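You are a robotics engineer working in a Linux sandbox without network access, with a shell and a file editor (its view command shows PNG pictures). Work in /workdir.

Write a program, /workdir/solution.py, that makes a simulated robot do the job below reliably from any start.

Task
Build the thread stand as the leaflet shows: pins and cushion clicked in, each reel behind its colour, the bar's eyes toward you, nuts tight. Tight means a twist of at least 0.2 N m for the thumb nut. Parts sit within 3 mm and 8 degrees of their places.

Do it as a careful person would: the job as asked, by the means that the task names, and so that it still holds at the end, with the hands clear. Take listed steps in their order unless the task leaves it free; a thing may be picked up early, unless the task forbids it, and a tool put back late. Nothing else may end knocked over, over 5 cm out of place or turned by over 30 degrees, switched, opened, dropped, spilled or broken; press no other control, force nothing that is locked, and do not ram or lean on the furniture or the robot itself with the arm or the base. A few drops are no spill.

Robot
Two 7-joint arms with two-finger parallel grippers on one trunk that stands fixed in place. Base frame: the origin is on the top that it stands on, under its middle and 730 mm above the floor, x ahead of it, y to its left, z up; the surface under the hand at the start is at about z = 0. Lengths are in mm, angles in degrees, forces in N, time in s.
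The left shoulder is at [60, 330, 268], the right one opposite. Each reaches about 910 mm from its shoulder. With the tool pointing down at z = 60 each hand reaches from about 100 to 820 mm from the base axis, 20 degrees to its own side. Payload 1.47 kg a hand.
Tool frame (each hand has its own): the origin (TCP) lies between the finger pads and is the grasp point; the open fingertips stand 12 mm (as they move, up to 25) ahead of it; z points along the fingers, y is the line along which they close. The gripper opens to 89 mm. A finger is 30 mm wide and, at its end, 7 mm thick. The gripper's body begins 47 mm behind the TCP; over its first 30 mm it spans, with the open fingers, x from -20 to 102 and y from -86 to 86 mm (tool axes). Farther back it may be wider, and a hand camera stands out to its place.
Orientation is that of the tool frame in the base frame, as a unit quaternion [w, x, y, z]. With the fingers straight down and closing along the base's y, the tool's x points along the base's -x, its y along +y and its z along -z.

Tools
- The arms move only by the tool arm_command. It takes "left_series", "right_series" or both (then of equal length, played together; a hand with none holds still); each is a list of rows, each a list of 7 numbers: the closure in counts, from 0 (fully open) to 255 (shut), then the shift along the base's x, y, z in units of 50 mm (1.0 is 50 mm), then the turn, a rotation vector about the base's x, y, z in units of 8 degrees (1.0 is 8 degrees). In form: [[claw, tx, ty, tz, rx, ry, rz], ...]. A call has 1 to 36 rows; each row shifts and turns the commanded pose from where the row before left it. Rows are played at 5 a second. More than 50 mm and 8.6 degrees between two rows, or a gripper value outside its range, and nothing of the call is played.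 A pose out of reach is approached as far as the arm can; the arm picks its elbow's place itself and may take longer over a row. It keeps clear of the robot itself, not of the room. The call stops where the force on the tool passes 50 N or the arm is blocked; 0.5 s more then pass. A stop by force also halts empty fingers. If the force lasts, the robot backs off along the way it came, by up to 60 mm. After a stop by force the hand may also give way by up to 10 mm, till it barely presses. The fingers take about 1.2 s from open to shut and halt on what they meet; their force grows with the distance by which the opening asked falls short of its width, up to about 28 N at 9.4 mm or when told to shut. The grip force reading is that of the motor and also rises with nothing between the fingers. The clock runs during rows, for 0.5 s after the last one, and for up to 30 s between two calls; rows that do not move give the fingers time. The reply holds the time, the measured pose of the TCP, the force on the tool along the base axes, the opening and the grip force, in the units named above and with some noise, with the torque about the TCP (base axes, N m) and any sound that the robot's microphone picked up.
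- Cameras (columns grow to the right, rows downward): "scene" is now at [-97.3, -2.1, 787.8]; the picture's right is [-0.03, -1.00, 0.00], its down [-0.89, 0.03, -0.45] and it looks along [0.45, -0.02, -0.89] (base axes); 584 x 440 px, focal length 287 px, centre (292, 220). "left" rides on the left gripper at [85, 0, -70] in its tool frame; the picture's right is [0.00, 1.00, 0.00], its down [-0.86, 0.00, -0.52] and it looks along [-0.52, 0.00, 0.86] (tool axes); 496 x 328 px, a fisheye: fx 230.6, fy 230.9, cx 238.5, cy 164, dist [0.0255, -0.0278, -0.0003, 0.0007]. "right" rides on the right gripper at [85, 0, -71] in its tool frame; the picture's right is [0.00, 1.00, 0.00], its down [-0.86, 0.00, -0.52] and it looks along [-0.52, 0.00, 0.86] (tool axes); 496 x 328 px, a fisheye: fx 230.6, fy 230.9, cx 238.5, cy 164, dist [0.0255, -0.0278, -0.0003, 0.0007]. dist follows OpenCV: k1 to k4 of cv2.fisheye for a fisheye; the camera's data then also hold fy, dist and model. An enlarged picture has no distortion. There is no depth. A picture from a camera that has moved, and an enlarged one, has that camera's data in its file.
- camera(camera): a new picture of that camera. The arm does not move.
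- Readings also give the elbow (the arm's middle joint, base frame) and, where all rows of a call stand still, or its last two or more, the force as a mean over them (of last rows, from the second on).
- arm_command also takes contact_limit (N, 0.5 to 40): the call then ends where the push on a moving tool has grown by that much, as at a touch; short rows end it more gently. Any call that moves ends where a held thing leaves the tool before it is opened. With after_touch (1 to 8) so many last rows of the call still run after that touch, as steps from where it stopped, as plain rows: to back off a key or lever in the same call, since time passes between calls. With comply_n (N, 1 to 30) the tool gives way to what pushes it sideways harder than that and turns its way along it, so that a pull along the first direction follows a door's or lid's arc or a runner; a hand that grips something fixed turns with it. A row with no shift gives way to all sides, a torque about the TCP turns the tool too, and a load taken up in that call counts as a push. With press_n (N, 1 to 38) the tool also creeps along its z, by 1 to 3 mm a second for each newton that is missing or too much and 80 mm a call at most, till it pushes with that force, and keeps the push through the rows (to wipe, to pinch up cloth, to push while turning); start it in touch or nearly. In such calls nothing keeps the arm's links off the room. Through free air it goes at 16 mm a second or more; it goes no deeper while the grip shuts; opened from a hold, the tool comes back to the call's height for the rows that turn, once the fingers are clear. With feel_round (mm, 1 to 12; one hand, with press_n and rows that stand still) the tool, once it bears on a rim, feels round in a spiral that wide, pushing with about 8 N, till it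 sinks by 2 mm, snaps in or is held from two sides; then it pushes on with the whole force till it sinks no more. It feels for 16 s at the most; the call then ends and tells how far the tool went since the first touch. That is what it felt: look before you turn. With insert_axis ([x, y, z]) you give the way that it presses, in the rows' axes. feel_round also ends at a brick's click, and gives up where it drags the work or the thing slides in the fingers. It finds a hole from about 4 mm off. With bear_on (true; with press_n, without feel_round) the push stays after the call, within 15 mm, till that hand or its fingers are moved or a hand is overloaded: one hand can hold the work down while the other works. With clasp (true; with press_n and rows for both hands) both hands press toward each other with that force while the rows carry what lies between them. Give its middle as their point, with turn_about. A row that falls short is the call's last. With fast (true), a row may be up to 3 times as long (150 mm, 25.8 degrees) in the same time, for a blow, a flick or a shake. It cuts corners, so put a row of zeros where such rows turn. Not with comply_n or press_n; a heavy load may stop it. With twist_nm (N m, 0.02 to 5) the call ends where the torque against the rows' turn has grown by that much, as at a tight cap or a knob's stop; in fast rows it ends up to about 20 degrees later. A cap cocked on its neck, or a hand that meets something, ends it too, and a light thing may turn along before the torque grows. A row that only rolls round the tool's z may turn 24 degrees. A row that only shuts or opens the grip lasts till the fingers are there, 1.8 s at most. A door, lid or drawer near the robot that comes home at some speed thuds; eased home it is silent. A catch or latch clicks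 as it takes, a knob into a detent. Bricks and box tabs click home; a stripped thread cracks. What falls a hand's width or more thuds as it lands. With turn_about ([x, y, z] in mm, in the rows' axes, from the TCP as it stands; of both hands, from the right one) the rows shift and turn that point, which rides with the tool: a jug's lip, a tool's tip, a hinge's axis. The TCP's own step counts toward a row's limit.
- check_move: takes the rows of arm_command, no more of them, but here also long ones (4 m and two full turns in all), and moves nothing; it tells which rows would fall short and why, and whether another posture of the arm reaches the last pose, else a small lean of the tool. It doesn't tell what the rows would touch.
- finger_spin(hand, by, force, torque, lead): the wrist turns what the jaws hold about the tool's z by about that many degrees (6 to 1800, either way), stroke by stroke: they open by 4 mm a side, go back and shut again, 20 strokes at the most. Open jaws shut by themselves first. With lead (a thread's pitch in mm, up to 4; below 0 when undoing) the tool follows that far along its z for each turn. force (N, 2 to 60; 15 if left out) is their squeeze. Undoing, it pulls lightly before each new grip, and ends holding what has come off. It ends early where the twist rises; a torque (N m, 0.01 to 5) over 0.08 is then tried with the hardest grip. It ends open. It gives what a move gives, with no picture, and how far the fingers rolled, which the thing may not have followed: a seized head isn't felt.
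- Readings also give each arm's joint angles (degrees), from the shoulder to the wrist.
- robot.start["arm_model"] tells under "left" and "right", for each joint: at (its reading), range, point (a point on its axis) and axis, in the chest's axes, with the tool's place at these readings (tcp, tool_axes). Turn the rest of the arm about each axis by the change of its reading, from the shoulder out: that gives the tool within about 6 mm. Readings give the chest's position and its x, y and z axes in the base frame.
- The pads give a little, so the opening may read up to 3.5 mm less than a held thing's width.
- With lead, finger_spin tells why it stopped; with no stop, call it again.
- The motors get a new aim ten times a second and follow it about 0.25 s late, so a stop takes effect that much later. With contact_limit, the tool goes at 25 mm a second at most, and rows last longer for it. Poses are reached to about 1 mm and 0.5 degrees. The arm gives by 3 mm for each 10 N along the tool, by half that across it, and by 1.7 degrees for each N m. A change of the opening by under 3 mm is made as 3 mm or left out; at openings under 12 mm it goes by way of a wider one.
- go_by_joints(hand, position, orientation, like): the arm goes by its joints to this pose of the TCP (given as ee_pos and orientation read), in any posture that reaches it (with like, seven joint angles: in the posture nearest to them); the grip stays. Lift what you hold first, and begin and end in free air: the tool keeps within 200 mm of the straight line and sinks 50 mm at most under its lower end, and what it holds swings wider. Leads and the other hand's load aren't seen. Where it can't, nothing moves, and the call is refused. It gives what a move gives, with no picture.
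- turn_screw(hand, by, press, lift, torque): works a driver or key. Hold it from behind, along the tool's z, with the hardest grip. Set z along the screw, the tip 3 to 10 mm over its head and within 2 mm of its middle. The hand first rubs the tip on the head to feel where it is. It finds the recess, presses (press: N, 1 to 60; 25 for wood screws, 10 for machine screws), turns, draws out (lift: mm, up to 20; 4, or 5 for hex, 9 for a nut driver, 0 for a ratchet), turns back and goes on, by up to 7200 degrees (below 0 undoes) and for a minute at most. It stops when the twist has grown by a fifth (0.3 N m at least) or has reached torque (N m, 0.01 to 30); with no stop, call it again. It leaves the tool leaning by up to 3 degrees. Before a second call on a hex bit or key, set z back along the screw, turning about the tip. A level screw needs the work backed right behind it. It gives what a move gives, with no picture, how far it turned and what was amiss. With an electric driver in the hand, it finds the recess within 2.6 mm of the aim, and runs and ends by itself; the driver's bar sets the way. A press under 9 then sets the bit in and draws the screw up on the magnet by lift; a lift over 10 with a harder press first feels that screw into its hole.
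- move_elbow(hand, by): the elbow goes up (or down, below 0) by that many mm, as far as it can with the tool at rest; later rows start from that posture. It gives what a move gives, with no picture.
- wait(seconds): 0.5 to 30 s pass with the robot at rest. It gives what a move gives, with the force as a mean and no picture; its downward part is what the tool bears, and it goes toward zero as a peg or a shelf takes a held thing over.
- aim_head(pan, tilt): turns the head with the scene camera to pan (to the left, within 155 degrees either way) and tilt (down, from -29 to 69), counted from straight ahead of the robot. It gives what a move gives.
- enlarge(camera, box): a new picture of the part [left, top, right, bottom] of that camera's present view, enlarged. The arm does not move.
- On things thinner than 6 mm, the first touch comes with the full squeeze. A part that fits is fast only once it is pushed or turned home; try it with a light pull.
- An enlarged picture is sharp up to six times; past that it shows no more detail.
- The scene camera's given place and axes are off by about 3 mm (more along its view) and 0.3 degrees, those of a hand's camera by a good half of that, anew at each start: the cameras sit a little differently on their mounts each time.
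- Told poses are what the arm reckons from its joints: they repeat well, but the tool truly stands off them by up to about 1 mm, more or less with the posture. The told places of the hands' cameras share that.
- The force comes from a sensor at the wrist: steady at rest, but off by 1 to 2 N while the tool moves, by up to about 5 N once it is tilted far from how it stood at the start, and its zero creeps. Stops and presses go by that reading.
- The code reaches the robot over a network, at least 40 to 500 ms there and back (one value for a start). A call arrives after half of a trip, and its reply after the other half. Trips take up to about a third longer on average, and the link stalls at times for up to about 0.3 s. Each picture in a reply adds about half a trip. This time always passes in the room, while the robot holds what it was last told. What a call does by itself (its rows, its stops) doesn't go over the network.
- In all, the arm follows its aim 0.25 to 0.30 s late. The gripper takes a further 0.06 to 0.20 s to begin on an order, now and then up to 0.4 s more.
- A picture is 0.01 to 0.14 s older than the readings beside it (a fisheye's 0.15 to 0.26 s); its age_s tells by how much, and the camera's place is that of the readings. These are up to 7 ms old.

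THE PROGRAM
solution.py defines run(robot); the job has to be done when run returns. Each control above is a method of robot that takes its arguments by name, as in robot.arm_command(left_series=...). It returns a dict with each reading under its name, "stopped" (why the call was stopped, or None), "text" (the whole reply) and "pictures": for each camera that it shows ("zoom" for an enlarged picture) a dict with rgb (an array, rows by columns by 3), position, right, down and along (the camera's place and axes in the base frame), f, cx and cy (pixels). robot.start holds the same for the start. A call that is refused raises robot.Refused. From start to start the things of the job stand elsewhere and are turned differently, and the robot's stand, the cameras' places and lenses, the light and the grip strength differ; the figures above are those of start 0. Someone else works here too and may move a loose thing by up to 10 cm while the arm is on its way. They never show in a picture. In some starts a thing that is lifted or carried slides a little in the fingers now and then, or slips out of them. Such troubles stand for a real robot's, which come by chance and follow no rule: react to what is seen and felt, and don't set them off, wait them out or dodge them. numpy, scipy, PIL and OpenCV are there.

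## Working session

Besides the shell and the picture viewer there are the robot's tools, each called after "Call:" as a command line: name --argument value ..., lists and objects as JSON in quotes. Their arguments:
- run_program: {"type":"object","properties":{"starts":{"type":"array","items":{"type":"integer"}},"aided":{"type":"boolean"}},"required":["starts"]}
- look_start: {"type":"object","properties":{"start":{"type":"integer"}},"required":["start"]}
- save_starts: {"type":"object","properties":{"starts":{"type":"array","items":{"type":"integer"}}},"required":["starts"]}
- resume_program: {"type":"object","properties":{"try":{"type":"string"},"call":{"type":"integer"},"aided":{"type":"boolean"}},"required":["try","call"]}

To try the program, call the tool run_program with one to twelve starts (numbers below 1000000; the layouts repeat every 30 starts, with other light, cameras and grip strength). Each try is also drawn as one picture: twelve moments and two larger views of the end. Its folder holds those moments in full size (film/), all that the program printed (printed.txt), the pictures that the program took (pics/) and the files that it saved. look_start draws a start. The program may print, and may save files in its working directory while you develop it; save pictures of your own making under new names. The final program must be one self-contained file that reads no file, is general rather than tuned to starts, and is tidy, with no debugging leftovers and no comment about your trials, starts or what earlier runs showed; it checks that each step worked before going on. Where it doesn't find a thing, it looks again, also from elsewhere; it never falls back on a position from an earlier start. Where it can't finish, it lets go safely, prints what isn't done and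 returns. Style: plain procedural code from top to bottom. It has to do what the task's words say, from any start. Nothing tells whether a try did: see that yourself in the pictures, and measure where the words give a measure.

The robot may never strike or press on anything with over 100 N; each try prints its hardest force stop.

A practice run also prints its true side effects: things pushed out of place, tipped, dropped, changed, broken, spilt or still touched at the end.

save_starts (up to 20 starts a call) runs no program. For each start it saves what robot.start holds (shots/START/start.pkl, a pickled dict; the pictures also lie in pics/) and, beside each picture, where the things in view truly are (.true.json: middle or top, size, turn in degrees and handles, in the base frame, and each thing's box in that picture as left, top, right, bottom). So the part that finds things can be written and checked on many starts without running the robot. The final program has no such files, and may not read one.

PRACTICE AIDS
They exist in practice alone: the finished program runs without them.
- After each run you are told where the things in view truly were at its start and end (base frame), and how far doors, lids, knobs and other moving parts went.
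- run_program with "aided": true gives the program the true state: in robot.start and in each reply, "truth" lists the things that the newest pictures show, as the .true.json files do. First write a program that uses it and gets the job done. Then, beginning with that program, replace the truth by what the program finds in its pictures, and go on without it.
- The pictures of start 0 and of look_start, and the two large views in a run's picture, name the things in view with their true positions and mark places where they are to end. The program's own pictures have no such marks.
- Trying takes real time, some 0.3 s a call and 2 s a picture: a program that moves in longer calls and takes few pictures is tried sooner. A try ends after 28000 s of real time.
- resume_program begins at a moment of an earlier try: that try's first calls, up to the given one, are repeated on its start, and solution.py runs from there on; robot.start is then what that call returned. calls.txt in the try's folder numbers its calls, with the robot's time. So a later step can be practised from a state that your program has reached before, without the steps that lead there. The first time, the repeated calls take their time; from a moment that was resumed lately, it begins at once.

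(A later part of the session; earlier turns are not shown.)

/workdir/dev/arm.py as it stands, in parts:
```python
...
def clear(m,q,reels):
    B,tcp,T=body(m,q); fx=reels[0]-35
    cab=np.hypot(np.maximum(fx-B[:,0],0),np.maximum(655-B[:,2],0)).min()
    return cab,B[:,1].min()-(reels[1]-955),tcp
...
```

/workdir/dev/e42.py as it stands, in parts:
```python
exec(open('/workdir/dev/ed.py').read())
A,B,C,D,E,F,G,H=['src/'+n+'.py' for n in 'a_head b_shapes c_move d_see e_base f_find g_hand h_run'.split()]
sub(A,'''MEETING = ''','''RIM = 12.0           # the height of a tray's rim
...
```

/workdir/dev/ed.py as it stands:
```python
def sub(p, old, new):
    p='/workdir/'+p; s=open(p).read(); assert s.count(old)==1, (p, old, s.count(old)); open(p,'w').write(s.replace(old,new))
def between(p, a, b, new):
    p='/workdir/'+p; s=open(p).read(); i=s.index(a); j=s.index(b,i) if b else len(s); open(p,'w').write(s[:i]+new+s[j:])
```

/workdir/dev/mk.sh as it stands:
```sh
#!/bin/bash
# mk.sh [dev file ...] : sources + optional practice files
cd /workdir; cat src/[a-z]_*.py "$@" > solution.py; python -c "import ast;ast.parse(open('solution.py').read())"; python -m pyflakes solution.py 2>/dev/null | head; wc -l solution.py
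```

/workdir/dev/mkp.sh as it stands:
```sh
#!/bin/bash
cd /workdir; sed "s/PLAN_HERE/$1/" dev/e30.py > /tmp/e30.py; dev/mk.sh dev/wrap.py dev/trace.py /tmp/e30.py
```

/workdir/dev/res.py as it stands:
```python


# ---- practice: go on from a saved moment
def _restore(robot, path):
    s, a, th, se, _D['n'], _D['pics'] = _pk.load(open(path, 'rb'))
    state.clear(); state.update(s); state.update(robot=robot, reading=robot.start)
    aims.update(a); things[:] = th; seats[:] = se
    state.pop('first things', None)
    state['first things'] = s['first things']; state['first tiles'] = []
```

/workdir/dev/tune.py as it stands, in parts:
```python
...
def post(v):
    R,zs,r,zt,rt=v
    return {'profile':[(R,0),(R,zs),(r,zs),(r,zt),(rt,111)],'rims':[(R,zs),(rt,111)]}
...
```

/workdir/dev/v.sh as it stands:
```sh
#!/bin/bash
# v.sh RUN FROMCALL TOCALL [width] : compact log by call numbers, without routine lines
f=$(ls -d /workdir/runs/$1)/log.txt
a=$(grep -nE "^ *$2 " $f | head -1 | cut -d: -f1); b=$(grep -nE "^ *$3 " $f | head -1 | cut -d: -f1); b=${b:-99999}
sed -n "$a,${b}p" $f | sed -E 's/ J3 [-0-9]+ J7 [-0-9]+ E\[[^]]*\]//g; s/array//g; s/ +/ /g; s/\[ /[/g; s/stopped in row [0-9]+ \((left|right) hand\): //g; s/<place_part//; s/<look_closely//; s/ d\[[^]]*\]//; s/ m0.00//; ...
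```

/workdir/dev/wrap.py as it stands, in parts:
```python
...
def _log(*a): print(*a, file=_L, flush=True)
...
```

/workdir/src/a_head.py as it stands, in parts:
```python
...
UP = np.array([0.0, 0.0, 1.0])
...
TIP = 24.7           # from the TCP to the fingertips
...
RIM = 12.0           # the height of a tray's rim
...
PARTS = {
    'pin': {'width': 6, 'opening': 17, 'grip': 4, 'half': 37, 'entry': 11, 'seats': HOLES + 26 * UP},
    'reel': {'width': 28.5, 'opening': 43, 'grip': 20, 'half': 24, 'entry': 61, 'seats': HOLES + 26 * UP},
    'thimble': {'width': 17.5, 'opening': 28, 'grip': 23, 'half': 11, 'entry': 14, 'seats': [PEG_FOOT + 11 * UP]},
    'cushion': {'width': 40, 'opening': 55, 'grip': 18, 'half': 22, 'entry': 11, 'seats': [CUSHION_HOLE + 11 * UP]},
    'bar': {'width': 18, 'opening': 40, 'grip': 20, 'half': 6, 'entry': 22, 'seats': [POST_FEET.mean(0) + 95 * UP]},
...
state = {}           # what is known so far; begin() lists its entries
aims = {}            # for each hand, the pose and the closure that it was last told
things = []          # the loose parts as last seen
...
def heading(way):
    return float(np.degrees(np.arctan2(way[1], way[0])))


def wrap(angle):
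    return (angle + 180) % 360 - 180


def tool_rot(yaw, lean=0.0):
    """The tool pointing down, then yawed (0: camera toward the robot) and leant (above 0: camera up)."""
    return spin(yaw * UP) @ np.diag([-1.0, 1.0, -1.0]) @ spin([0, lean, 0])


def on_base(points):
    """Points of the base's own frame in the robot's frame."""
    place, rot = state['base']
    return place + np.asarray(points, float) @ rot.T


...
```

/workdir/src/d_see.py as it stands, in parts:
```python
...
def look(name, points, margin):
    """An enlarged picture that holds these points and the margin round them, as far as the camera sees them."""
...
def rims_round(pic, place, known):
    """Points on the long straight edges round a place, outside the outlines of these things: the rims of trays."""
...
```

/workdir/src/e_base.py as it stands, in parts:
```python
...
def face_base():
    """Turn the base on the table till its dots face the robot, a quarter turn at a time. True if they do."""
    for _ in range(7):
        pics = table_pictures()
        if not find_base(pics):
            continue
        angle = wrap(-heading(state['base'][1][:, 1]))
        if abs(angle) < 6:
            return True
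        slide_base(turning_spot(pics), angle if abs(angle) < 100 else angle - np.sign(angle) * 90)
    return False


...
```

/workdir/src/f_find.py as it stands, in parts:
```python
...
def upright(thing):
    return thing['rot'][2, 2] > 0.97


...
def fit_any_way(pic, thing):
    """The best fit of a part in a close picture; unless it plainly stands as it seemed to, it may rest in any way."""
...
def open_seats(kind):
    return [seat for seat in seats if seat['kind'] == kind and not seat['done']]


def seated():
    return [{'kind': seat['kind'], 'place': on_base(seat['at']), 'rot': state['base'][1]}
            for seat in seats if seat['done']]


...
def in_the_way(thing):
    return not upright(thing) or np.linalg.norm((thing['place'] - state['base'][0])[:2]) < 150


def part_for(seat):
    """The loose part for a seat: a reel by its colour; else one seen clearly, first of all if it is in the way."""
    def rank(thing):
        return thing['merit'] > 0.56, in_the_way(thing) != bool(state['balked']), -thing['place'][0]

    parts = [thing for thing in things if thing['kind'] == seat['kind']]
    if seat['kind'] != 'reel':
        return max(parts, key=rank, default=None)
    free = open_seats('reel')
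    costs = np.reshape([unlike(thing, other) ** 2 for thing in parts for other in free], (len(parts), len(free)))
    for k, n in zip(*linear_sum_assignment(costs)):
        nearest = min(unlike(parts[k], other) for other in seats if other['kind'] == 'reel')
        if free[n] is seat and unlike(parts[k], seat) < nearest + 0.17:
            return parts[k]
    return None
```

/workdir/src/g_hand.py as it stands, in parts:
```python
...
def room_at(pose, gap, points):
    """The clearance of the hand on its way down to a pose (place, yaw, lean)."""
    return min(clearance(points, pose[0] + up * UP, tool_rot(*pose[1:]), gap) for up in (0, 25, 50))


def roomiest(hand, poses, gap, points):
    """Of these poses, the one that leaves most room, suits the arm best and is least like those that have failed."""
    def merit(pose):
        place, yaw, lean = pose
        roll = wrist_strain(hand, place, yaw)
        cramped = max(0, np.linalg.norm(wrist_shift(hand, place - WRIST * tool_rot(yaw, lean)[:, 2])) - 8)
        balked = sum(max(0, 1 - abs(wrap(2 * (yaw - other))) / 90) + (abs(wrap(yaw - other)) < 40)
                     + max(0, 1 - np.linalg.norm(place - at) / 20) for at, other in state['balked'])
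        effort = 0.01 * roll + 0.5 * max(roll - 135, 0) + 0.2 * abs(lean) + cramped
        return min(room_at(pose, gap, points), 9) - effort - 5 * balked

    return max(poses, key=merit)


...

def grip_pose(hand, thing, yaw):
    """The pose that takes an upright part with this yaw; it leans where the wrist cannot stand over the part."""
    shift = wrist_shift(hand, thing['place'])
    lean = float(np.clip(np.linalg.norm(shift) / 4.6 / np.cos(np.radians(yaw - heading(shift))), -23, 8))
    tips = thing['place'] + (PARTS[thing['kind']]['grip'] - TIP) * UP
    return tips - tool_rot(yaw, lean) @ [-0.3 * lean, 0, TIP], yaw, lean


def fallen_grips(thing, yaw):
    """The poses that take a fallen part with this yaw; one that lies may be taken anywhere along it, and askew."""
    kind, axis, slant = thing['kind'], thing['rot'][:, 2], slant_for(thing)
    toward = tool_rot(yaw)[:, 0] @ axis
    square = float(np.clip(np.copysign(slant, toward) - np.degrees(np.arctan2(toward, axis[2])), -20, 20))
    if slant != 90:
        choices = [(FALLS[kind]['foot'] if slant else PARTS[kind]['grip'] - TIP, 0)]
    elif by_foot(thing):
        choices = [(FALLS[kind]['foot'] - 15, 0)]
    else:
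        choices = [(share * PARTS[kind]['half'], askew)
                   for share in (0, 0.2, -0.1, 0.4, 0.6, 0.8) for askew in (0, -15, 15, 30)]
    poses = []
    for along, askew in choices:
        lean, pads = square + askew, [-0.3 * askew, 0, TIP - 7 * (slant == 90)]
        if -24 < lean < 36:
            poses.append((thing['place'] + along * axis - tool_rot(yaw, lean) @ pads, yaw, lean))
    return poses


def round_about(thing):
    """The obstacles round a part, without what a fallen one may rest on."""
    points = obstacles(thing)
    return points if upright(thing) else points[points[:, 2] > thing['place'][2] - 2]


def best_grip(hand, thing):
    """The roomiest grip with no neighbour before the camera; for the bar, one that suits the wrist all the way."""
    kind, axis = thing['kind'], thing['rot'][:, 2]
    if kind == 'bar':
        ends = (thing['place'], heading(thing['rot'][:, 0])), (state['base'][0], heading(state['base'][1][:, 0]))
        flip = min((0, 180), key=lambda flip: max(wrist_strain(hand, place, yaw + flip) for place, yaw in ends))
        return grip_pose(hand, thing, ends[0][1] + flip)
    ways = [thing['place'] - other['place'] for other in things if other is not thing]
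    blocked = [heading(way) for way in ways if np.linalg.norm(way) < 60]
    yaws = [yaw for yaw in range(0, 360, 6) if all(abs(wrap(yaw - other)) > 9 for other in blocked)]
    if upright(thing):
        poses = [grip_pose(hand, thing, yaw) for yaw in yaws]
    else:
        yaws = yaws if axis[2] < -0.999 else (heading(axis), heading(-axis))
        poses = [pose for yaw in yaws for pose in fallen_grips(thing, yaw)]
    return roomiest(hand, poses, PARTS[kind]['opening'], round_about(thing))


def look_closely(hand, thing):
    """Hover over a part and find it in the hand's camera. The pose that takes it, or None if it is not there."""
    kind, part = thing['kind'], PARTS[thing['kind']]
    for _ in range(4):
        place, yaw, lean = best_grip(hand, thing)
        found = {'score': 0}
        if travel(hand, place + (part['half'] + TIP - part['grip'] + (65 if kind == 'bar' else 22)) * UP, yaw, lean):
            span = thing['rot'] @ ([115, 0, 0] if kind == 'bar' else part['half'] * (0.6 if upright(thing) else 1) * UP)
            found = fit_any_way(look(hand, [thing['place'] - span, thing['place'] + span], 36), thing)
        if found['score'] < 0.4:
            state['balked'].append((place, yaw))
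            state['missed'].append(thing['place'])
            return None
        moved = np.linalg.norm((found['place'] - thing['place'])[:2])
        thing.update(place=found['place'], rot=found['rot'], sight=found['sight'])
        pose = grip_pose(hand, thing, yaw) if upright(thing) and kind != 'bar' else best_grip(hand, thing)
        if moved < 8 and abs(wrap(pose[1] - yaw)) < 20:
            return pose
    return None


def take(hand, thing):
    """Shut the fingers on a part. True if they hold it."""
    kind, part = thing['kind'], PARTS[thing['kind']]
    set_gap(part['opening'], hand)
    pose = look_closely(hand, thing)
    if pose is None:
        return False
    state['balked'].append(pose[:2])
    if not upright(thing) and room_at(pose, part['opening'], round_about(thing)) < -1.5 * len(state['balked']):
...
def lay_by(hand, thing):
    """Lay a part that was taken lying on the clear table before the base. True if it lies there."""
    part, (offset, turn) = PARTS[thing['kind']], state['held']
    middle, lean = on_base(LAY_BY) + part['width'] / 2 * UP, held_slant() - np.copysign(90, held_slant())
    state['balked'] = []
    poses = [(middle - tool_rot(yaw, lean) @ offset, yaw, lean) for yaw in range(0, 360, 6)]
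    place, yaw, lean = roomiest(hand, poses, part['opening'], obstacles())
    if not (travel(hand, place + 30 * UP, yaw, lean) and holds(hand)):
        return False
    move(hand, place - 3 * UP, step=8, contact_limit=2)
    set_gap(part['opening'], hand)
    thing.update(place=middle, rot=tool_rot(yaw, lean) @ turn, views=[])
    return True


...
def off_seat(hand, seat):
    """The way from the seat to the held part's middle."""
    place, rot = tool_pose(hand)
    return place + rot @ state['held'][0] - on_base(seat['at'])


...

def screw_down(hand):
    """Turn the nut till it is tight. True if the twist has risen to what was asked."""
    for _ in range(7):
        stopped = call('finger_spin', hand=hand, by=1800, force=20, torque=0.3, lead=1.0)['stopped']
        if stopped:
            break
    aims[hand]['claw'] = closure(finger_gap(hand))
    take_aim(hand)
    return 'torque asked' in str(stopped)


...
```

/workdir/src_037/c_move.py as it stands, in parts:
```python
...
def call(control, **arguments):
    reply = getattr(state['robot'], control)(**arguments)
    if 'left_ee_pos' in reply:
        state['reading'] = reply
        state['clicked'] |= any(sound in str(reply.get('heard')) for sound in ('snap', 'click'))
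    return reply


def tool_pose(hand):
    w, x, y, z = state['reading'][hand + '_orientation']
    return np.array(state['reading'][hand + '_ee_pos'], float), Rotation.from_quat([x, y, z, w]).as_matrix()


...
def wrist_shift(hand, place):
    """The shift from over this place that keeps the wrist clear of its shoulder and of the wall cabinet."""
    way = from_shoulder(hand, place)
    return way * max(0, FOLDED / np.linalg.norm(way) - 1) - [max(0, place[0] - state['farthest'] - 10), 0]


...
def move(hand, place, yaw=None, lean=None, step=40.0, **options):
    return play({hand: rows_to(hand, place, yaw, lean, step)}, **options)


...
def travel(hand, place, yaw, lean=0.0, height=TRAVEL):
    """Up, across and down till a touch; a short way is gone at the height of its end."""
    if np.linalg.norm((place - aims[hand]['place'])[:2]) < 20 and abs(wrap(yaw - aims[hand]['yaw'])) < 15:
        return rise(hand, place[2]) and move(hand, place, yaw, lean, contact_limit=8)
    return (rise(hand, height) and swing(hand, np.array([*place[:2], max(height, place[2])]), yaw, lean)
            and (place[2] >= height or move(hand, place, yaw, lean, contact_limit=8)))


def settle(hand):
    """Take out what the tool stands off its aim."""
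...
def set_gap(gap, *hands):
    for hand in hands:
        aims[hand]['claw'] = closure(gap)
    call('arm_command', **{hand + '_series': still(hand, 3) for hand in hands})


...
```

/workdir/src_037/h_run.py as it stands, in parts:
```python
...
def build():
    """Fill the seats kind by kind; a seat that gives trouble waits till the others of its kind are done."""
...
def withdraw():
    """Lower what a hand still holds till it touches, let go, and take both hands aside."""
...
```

View /workdir/pics/o.png

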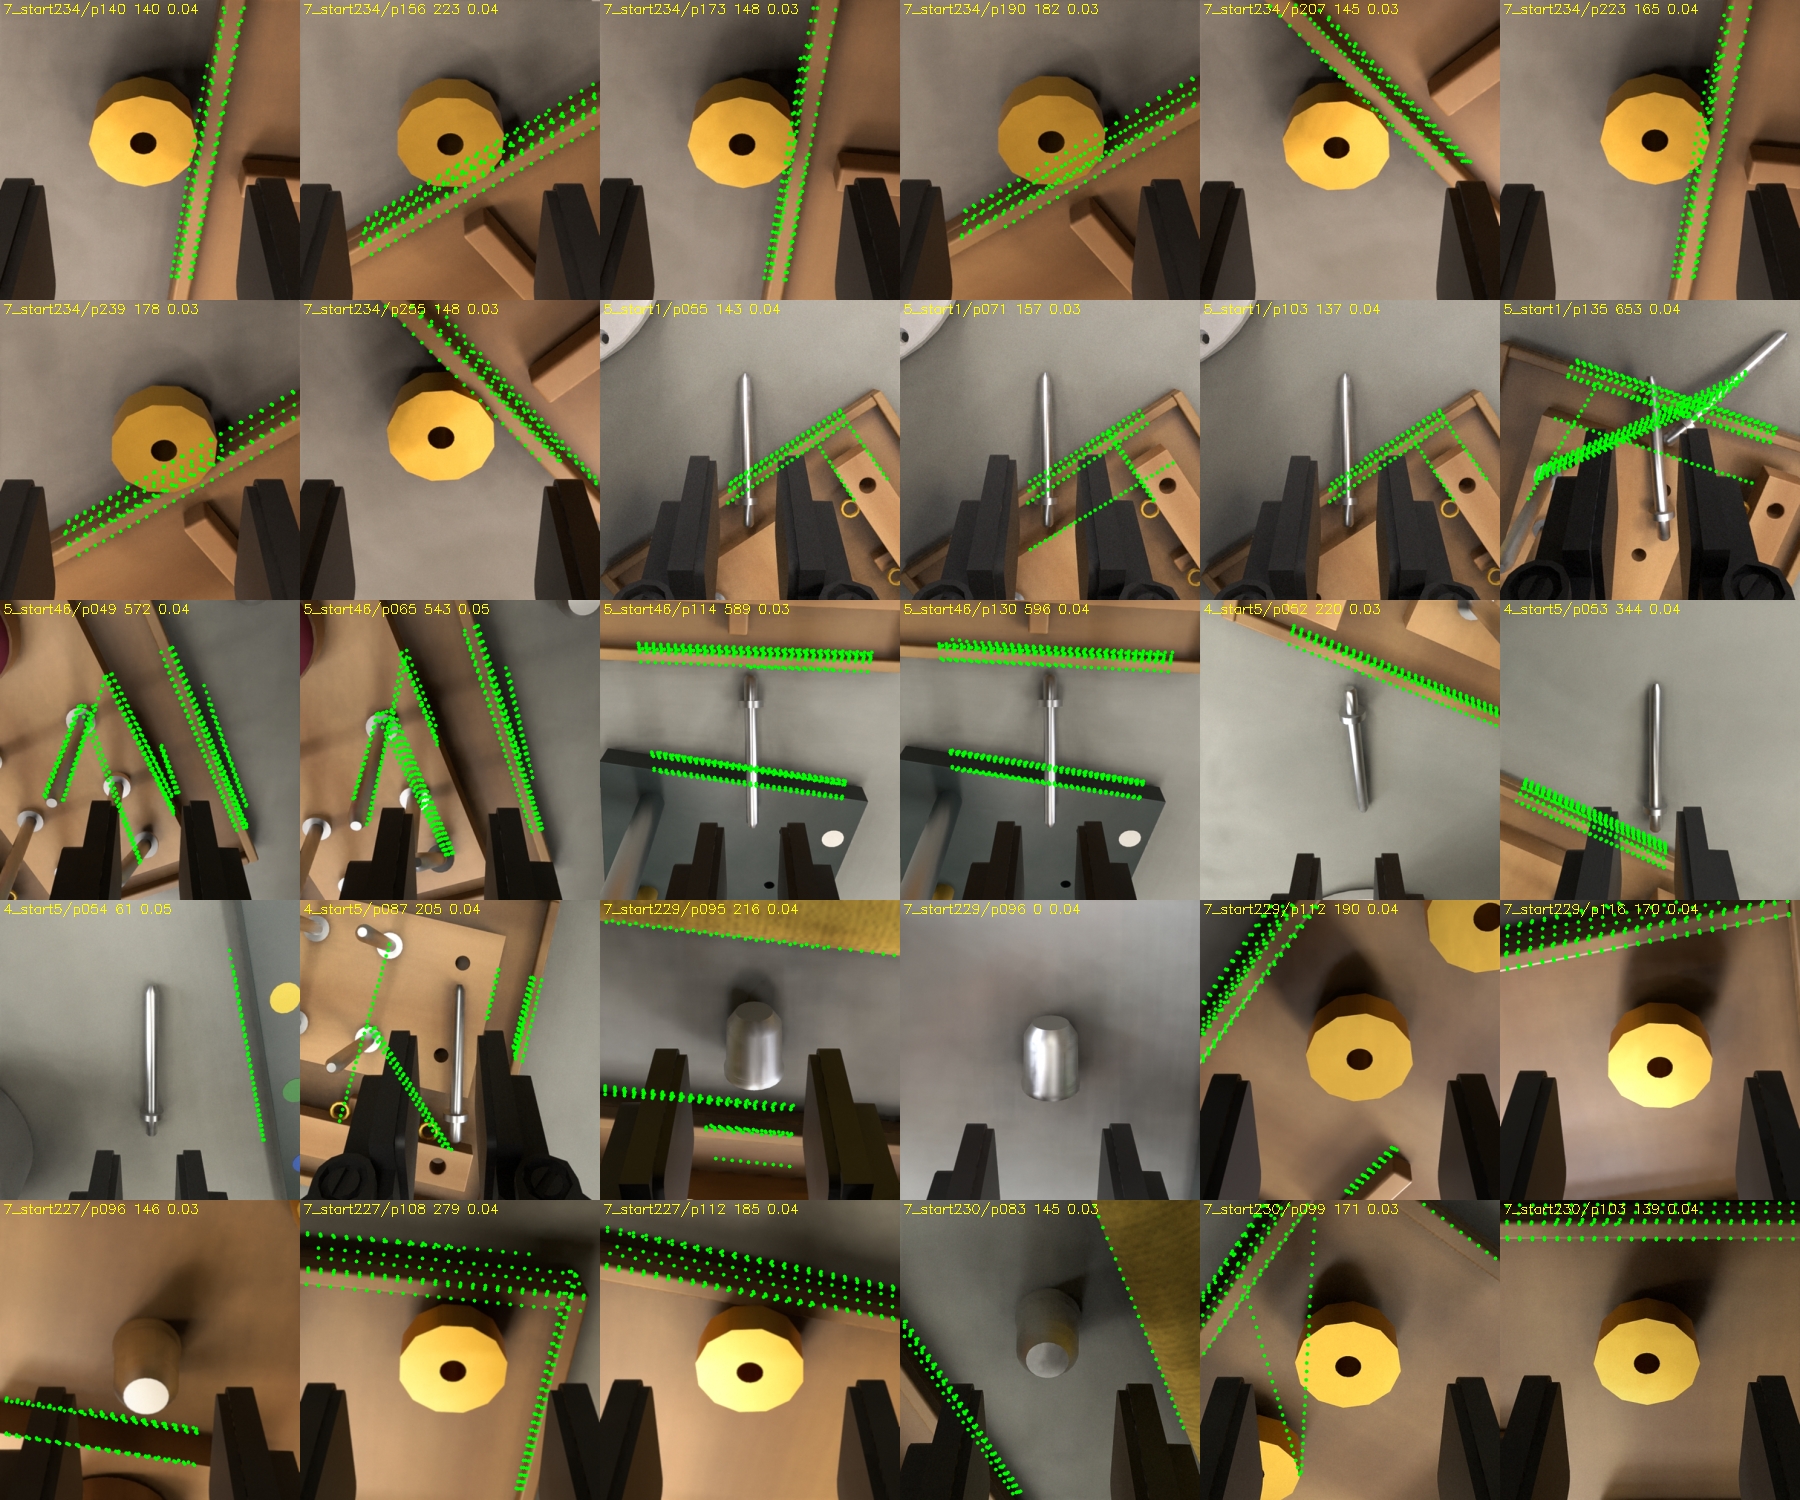

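```bash
cd /workdir; grep -h "insert .* nut" runs/037*/log.txt | awk '{print $2,$5}' | sort | uniq -c | tr '\n' ';'; grep -h "held .* nut" runs/037*/log.txt | sed 's/Toff.*//' | cut -c14-80 | tr '\n' ';'; dev/v.sh 030_start72 434 487 220
cat > dev/e43.py <<'EOF'
exec(open('/workdir/dev/ed.py').read())
A,B,C,D,E,F,G,H=['src/'+n+'.py' for n in 'a_head b_shapes c_move d_see e_base f_find g_hand h_run'.split()]
sub(G,'''def roomiest(hand, poses, gap, points):
''','''def roomiest(hand, poses, gap, points, rims=()):
''')
sub(G,'''        return min(room_at(pose, gap, points), 9) - effort - 5 * balked
''','''        on_rim = np.clip(2 - room_at(pose, gap, rims), 0, 10) if len(rims) else 0
        return min(room_at(pose, gap, points), 9) - 0.7 * on_rim - effort - 5 * balked
''')
between(G,"def grip_pose","def fallen_grips",'''def grip_pose(hand, thing, yaw, aside=0):
    """The pose that takes an upright part, so far aside of the pads' middle; it leans where the wrist has no room."""
    shift = wrist_shift(hand, thing['place'])
    lean = float(np.clip(np.linalg.norm(shift) / 4.6 / np.cos(np.radians(yaw - heading(shift))), -23, 8))
    tips = thing['place'] + (PARTS[thing['kind']]['grip'] - TIP) * UP
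    return tips - tool_rot(yaw, lean) @ [np.clip(aside - 0.3 * lean, -8, 8), 0, TIP], yaw, lean


''')
sub(G,'''def best_grip(hand, thing):''','''def by_rim(thing):
    """Whether the fingers might come down on a rim that was seen beside an upright part."""
    low = thing['place'][2] + PARTS[thing['kind']]['grip'] - TIP < RIM - 4
    return low and any(np.linalg.norm((point - thing['place'])[:2]) < 32 for point in thing.get('rims', []))


def best_grip(hand, thing):''')
sub(G,'''        poses = [grip_pose(hand, thing, yaw) for yaw in yaws]
''','''        poses = [grip_pose(hand, thing, yaw, aside) for aside in ((0, -8, 8) if by_rim(thing) else (0,)) for yaw in yaws]
''')
sub(G,'''    return roomiest(hand, poses, PARTS[kind]['opening'], round_about(thing))
''','''    return roomiest(hand, poses, PARTS[kind]['opening'], round_about(thing), thing.get('rims', ()))
''')
between(G,"def look_closely","def take(",'''def look_closely(hand, thing):
    """Hover over a part and find it in the hand's camera. The pose that takes it, or None if it is not there."""
    kind, part = thing['kind'], PARTS[thing['kind']]
    hover = part['half'] + TIP - part['grip'] + (65 if kind == 'bar' else 22)
    for _ in range(4):
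        place, yaw, lean = best_grip(hand, thing)
        found = {'score': 0}
        if travel(hand, place + hover * UP, yaw, lean):
            span = thing['rot'] @ ([115, 0, 0] if kind == 'bar' else part['half'] * (0.6 if upright(thing) else 1) * UP)
            pic = look(hand, [thing['place'] - span, thing['place'] + span], 36)
            found = fit_any_way(pic, thing)
        if found['score'] < 0.4:
            state['balked'].append((place, yaw))
            state['missed'].append(thing['place'])
            return None
        moved = np.linalg.norm((found['place'] - thing['place'])[:2])
        thing.update(place=found['place'], rot=found['rot'], sight=found['sight'])
        if thing['doubtful'] and not len(thing.get('rims', ())):
            thing['rims'] = rims_round(pic, thing['place'], things + seated() + [thing])
        plain = upright(thing) and kind != 'bar' and not by_rim(thing)
        pose = grip_pose(hand, thing, yaw) if plain else best_grip(hand, thing)
        if moved < 8 and abs(wrap(pose[1] - yaw)) < 20:
            return pose
    return None


''')
sub(G,"thing.update(place=middle, rot=tool_rot(yaw, lean) @ turn, views=[])","thing.update(place=middle, rot=tool_rot(yaw, lean) @ turn, views=[], rims=())")
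between(G,"def screw_down","    for _ in range(7):\n        stopped = call('finger_spin'",'''def screw_down(hand, seat):
    """Turn the nut till it is tight, with the tool's axis on its post. True if the twist rose to what was asked."""
    if abs(state['held'][0][0]) > 2.5 or abs(aims[hand]['lean']) > 4:
        over = on_base(seat['at']) + (off_seat(hand, seat)[2] + PARTS['nut']['grip']) * UP
        set_gap(PARTS['nut']['opening'], hand)
        move(hand, over, lean=0.0, contact_limit=4)
        settle(hand)
        set_gap(0, hand)
''')
sub(G,"screw_down(hand)\n","screw_down(hand, seat)\n")
sub(F,'''    """The loose part for a seat: a reel by its colour; else one seen clearly, first of all if it is in the way."""
    def rank(thing):
        return thing['merit'] > 0.56, in_the_way(thing) != bool(state['balked']), -thing['place'][0]
''','''    """The loose part for a seat: a reel by its colour; else one seen clearly and tried least, first if in the way."""
    def rank(thing):
        tries = sum(np.linalg.norm((place - thing['place'])[:2]) < 25 for place, _ in state['balked'])
        return thing['merit'] > 0.56, -tries, in_the_way(thing), -thing['place'][0]
''')
EOF
python dev/e43.py; awk 'length>120 {print FILENAME": "FNR": "length": "$0}' src/*.py
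```

```text
      2 True 4.4;      1 True 4.5;      1 True 4.8;      2 True 5.1;      1 True 5.2;      3 True 5.3;      2 True 5.4;      5 True 5.5;      4 True 5.6;      1 True 6.1; nut off [-0.1  0.  22.5] tilt 0.0 lean 0.1 sc 0.78 ; nut off [-0.   0.  19.8] tilt 0.2 lean 0.2 sc 0.81 ; nut off [-0.7 -0.2 23.8] tilt -0.0 lean 0.0 sc 0.85 ; nut off [ 0.6 -0.2 23.8] tilt -2.9 lean -0.1 sc 0.86 ; nut off [-0.4  0.2 19.6] tilt 0.2 lean 0.2 sc 0.81 ; nut off [-0.1  0.2 18.7] tilt -0.4 lean -0.3 sc 0.87 ; nut off [ 0.1 -0.2 23.5] tilt 0.0 lean 0.0 sc 0.79 ; nut off [-0.  -0.2 20. ] tilt 0.2 lean 0.2 sc 0.84 ; nut off [ 0.6 -0.1 22.8] tilt -0.1 lean -0.1 sc 0.80 ; nut off [-0.1 -0.  19.7] tilt -0.0 lean -0.0 sc 0.84 ; nut off [ 0.1 -0.2 20.4] tilt 0.2 lean 0.2 sc 0.86 ; nut off [-0.8 -0.2 20.2] tilt -0.1 lean -0.1 sc 0.87 ; nut off [ 1.   0.2 18.9] tilt 0.3 lean 0.3 sc 0.83 ; nut off [ 2.2  0.2 23.3] tilt -3.0 lean 0.1 sc 0.87 ; nut off [ 0.2  0.1 19.6] tilt -0.1 lean -0.1 sc 0.85 ; nut off [-0.5  0.  19.9] tilt 0.1 lean 0.1 sc 0.84 ;e nut off [ 0.2  0.  22.6] tilt -0.1 lean -0.4 sc 0.14 ; nut off [-1.   0.2 19.9] tilt 0.2 lean 0.2 sc 0.80 ; nut off [ 0.7  0.2 18.9] tilt -0.0 lean 0.0 sc 0.85 ; nut off [ 0.   0.1 22.8] tilt 0.1 lean 0.2 sc 0.80 ; nut off [ 0.7  0.1 19. ] tilt -0.1 lean -0.1 sc 0.82 ; nut off [ 0.3 -0.  21.4] tilt 0.2 lean 0.2 sc 0.84 ; nut off [-0.5 -0.1 19.5] tilt -0.1 lean -0.0 sc 0.85 ; part_in True bar [361.8 89.3 110.9] tilt 0.0 yaw -88.6 sc 0.67 d [-0.8 -2.5 0.2] T (([357, 91, 111]), -89.0, 0)
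=== fill True bar [0. 42. 111] call 434
 near nut [513.7 -212.2 13.3] sc 0.81 [0.34, 1.11] was [512.6 -210.6 14. ] 0.91 tilt 0 T None
440 arm take | r [513.3 -211.7 55.8] y-126 g40.0 F[-0.6 0.4 0.2] 
441 arm take | r [513.6 -212.3 36.6] y-126 g40.0 F[-1.4 0.3 1.2] touch 
442 arm take | r [513.6 -212. 37.7] y-126 g40.0 F[-0.5 0.3 0.3] 
444 arm lift | r [513.8 -212.1 51.6] y-126 g26.4 F[-0.6 0.2 -0.1] 
 base_in base [319.9 90.2 0. ] tilt 0.0 yaw -88.5 sc 0.48 T [(([320, 90, 64]), -89.0, 0)]
 held True nut off [0.5 0.2 23.8] tilt -0.0 lean -0.1 sc 0.82 Toff [0. 0. 0] Ttilt None
450 arm lower | r [359.4 204.9 163.3] y-126 g26.4 F[-0.7 0.1 -0.2] 
452 arm lower | r [359.9 206.2 154.1] y-126 g26.4 F[1.1 2.4 -2.7] touch 
 insert True nut short 5.3 click False
453 fin screw_down<finish_seat | r [359.5 205.5 157.7] y74 g40.0 F[-0.7 0.3 0.2] ['fingers rolled: 1060.0', 'strokes: 7']
454 fin screw_down<finish_seat | r [359.9 205.3 158.3] y179 g0.0 F[-1. 0.6 1.4] the grip shut on nothing ['fingers rolled: 669.0', 'strokes: 5']
 SEEN nut [([513.0, -164.0, 14.0], 0, 0.88)] T []
 part_in True nut [358.3 206.4 126.7] tilt 0.0 yaw -88.5 sc 0.86 d [-0.4 -0.2 1.7] T None
 near nut [359.5 205.5 126.2] tilt 0.0 yaw -88.5 sc 0.85 [0.24, 0.97] was [358.3 206.4 126.7] 0.86 tilt 0 T None
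481 arm take | l [359.4 205.2 168.7] y168 g38.8 F[0. 0.2 -0.3] 
482 arm take | l [359.4 205.2 146.1] y168 g38.8 F[0.3 0. 0. ] 
 insert True nut short 1.2 click False
484 fin screw_down<finish_seat | l [359.4 206.1 143.4] y17 g38.0 F[-0.2 0.1 -0.1] the twist at the wrist rose to the torque asked for ['fingers rolled: 540.0', 'strokes: 5']
src/g_hand.py: 108: 121:         poses = [grip_pose(hand, thing, yaw, aside) for aside in ((0, -8, 8) if by_rim(thing) else (0,)) for yaw in yaws]
```

```bash
cd /workdir; cat > dev/e44.py <<'EOF'
exec(open('/workdir/dev/ed.py').read())
A,B,C,D,E,F,G,H=['src/'+n+'.py' for n in 'a_head b_shapes c_move d_see e_base f_find g_hand h_run'.split()]
sub(G,'''        poses = [grip_pose(hand, thing, yaw, aside) for aside in ((0, -8, 8) if by_rim(thing) else (0,)) for yaw in yaws]
''','''        asides = (0, -8, 8) if by_rim(thing) else (0,)
        poses = [grip_pose(hand, thing, yaw, aside) for aside in asides for yaw in yaws]
''')
between(G,"def screw_down","    for _ in range(7):\n        stopped = call('finger_spin'",'''def screw_down(hand, seat):
    """Turn the nut till it is tight; one that is held askew or shallowly is gripped afresh. True if the twist rose."""
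    part = PARTS['nut']
    if np.linalg.norm(state['held'][0] - [0, 0, part['grip']]) > 2.5 or abs(aims[hand]['lean']) > 4:
        over = on_base(seat['at']) + (off_seat(hand, seat)[2] + part['grip']) * UP
        set_gap(part['opening'], hand)
        move(hand, over, lean=0.0, contact_limit=4)
        settle(hand)
        set_gap(0, hand)
''')
EOF
python dev/e44.py; cat > /tmp/r.py <<'EOF'


def _run0(robot):
    _restore(robot, '/workdir/runs/037_start234/state0485.pkl')
    things.clear()
    build()
    withdraw()
    print([s['kind'] for s in seats if not s['done']])
EOF
dev/mk.sh dev/wrap.py dev/trace.py dev/res.py /tmp/r.py; grep -nE "^ *48[3-6]" runs/037_start234/calls.txt | cut -c1-120
```

```text
1710 solution.py
483:483 972.4 s arm_command
484:484 973.6 s arm_command
485:485 975.3 s arm_command
486:486 976.4 s go_by_joints
```

Call:
resume_program --try "037_start234" --call 485 --aided true

```text
start 234: the program ran to its end; ended at 1411 s after 77 calls; force stops 0; side effects: none; picture: runs/038_start234/film.png
truly, at the start (base frame, mm): thread stand base middle [284.0, -83.0, 64.0], turned -20.0 degrees; cotton reel middle [325.0, 173.0, 30.0], turned 0.0 degrees; cotton reel middle [265.0, 237.0, 30.0], turned 0.0 degrees; cotton reel middle [385.0, 173.0, 30.0], turned 0.0 degrees; cotton reel middle [265.0, 173.0, 30.0], turned 0.0 degrees; cotton reel middle [385.0, 237.0, 30.0], turned 0.0 degrees; cotton reel middle [325.0, 237.0, 30.0], turned 0.0 degrees; thimble middle [364.0, -432.0, 9.0], turned 1.0 degrees; guide bar middle [355.0, -270.0, 20.0], turned 0.0 degrees; reel pin middle [250.0, -315.0, 45.0], turned 0.0 degrees; reel pin middle [250.0, -360.0, 45.0], turned 0.0 degrees; reel pin middle [285.0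, -315.0, 45.0], turned 0.0 degrees; reel pin middle [285.0, -360.0, 45.0], turned 0.0 degrees; reel pin middle [320.0, -315.0, 45.0], turned 0.0 degrees; reel pin middle [320.0, -360.0, 45.0], turned 0.0 degrees; pin cushion middle [369.0, -338.0, 30.0], turned 0.0 degrees
truly, at the end (base frame, mm): thread stand base middle [277.0, -49.0, 64.0], turned -88.0 degrees; cotton reel middle [244.0, 57.0, 43.0], turned -101.0 degrees; cotton reel middle [245.0, 14.0, 43.0], turned -52.0 degrees; cotton reel middle [247.0, -29.0, 43.0], turned -39.0 degrees; cotton reel middle [248.0, -72.0, 43.0], turned -68.0 degrees; cotton reel middle [249.0, -115.0, 43.0], turned -77.0 degrees; cotton reel middle [250.0, -158.0, 43.0], turned -53.0 degrees; thimble middle [320.0, -93.0, 27.0], turned 51.0 degrees; guide bar middle [316.0, -47.0, 111.0], turned -88.0 degrees; reel pin middle [244.0, 58.0, 42.0], turned 156.0 degrees; reel pin middle [245.0, 15.0, 42.0], turned -30.0 degrees; reel pin middle [246.0, -28.0, 42.0], turned 7.0 degrees; reel pin middle [248.0, -71.0, 42.0], turned 33.0 degrees; reel pin middle [249.0, -114.0, 42.0], turned 89.0 degrees; reel pin middle [250.0, -157.0, 42.0], turned 64.0 degrees; pin cushion middle [318.0, -8.0, 27.0], turned 49.0 degrees
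[]
```

```bash
cd /workdir; dev/v.sh 038_start234 486 600 200
```

```text
 SEEN nut [([435.0, -221.0, 14.0], 0, 0.89)] T []
 part_in False nut [315.6 69.1 134. ] tilt 0.0 yaw -88.2 sc 0.05 d [0.2 1. 9. ] T None
 near nut [437.2 -219.7 8. ] sc 0.85 [0.29, 1.04] was [434.6 -220.6 14. ] 0.89 tilt 0 T None
 near nut [437. -219.6 8.1] sc 0.85 [0.34, 1.06] was [437.2 -219.7 8. ] 0.89 tilt 0 T None
514 arm take | r [437.5 -212.3 50.4] y-96.0 g38.9 F[-0.1 -0.1 0.1] 
515 arm take | r [437.3 -212.3 26.8] y-96.0 g38.9 F[0. -0.1 0. ] 
517 arm lift | r [437.5 -212.4 41. ] y-96.0 g24.8 F[-0.1 -0.1 -0.6] 
 base_in base [276.8 -48.3 -0. ] tilt 0.0 yaw -88.0 sc 0.52 T [(([277, -49, 64]), -88.0, 0)]
 held True nut off [-7.7 -0.1 19. ] tilt -0.1 lean -0.1 sc 0.85 Toff [0. 0. 0] Ttilt None
523 arm lower | r [320.4 72.8 158.5] y-132.0 g24.8 F[0. -0.1 -0.3] 
525 arm lower | r [320.7 73.8 149.8] y-132.0 g24.8 F[0.1 0. 0.4] touch 
 insert True nut short 5.8 click False
527 arm screw_down<finish_seat | r [314.4 68. 150.6] y-132.0 g39.1 F[0.1 0. 0.1] 
529 fin screw_down<finish_seat<attempt | r [315.1 68.4 146.4] y87.2 g37.9 F[0.1 -0.3 -0.4] ['fingers rolled: 1040.0', 'strokes: 7']
530 fin screw_down<finish_seat<attempt | r [315.2 67.3 144.2] y87.9 g37.9 F[-0.2 -0.3 -0.5] ['fingers rolled: 900.0', 'strokes: 6']
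531 fin screw_down<finish_seat<attempt | r [315.3 68.3 142.9] y-114.8 g37.9 F[-0.1 -0.3 -0.3] the twist at the wrist rose to the torque asked for ['fingers rolled: 244.0', 'strokes: 4']
 part_in True nut [315. 68.4 124.9] tilt 0.0 yaw -88.0 sc 0.77 d [0.1 0.3 -0.1] T None
=== fill True nut [-115. 42. 125] call 534
 near nut [465.5 -361.4 13.9] sc 0.87 [0.29, 1.02] was [465.6 -360.8 14. ] 0.91 tilt 0 T None
540 arm take | r [465.4 -360.6 56.5] y168.0 g37.9 F[-0.1 0. -0.3] 
543 arm take | r [465.9 -361.7 33.2] y168.1 g37.9 F[-0.2 -0.1 -0.3] 
545 arm lift | r [465.4 -361.8 47.3] y168.1 g26.4 F[-0.1 -0.1 -0.9] 
 base_in base [276.5 -48.5 0. ] tilt 0.0 yaw -88.0 sc 0.57 T [(([277, -48, 64]), -88.0, 0)]
 held True nut off [-0.8 -0.2 19.4] tilt 0.5 lean 0.5 sc 0.80 Toff [0. 0. 0] Ttilt None
551 arm lower | r [323.2 -162.4 159.1] y-156.3 g26.4 F[-0.2 -0.1 -0.8] 
553 arm lower | r [323.3 -161.8 150.2] y-156.0 g25.9 F[-0.2 -0.1 -0.5] touch 
 insert True nut short 5.8 click False
554 fin screw_down<finish_seat<attempt | r [322. -162.1 146.7] y3.9 g39.1 F[-0.1 -0.2 -0.3] ['fingers rolled: 1100.0', 'strokes: 7']
555 fin screw_down<finish_seat<attempt | r [322.7 -162.1 143.9] y3.7 g37.9 F[-0.1 -0.3 -0.6] ['fingers rolled: 900.0', 'strokes: 6']
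556 fin screw_down<finish_seat<attempt | r [323. -162.5 143. ] y168.1 g37.9 F[0. 0. -0.5] the twist at the wrist rose to the torque asked for ['fingers rolled: 182.0', 'strokes: 4']
 part_in True nut [322.6 -162.3 124.8] tilt 0.0 yaw -88.0 sc 0.81 d [0.1 -0.4 -0.2] T None
=== fill True nut [115. 42. 125] call 559
real 852.4905676841736 cpu 18.223332987
```

```bash
cd /workdir; tail -qn1 runs/037*/log.txt | tr '\n' ' '; nproc; cp -r src src_038; cat > dev/e30.py <<'EOF'


# ---- practice: only some seats, with made drops
_PLAN = PLAN_HERE
_fill0, _bring0 = fill, bring
_rng = np.random.default_rng(int(_tm.time() * 1000) % 100000)
def fill(seat, attempts):
    k = [s is seat for s in seats].index(True)
    _D['k'] = k
    return k in _PLAN and _fill0(seat, min(attempts, 3))
def bring(hand, seat):
    if _PLAN[_D['k']]:
        _PLAN[_D['k']] -= 1
        here = aims[hand]['place']; share = max(0, _rng.uniform(-0.4, 0.7))
        if share: move(hand, [*here[:2], 205]); move(hand, [*(here + share * (on_base(seat['at']) - here))[:2], 205], aims[hand]['yaw'] + _rng.uniform(-20, 20) * share)
        else: move(hand, [*here[:2], _rng.uniform(100, 205)]); move(hand, aims[hand]['place'] + [*_rng.uniform(-6, 6, 2), 0])
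        set_gap(PARTS[seat['kind']]['opening'], hand); set_gap(0, hand)
        _log('    DROP', seat['kind'], tool_pose(hand)[0])
        return False
    return _bring0(hand, seat)
def build():
    for kind in PARTS:
        for attempts in (2, 3, 3):
            for seat in open_seats(kind):
                seat['done'] = bool(fill(seat, attempts))
EOF
dev/mkp.sh '{0:0,2:0,4:0,6:1,8:1,10:1,12:1,13:1,14:1,15:1,16:1}'
```

```text
real 2404.570196866989 cpu 151.953228946 real 2159.5080404281616 cpu 116.206808776 real 2335.138765335083 cpu 188.581257102 real 2414.301112174988 cpu 188.366988299 real 2186.379027366638 cpu 86.469191088 real 2229.903080701828 cpu 76.570975522 real 2151.036607027054 cpu 109.01330569 real 2378.8213288784027 cpu 141.706647092 real 2826.431536436081 cpu 475.499413664 real 2232.0519182682037 cpu 117.364615921 real 2099.6976499557495 cpu 109.31735954 real 2224.5000886917114 cpu 76.231809941 2
1718 solution.py
```

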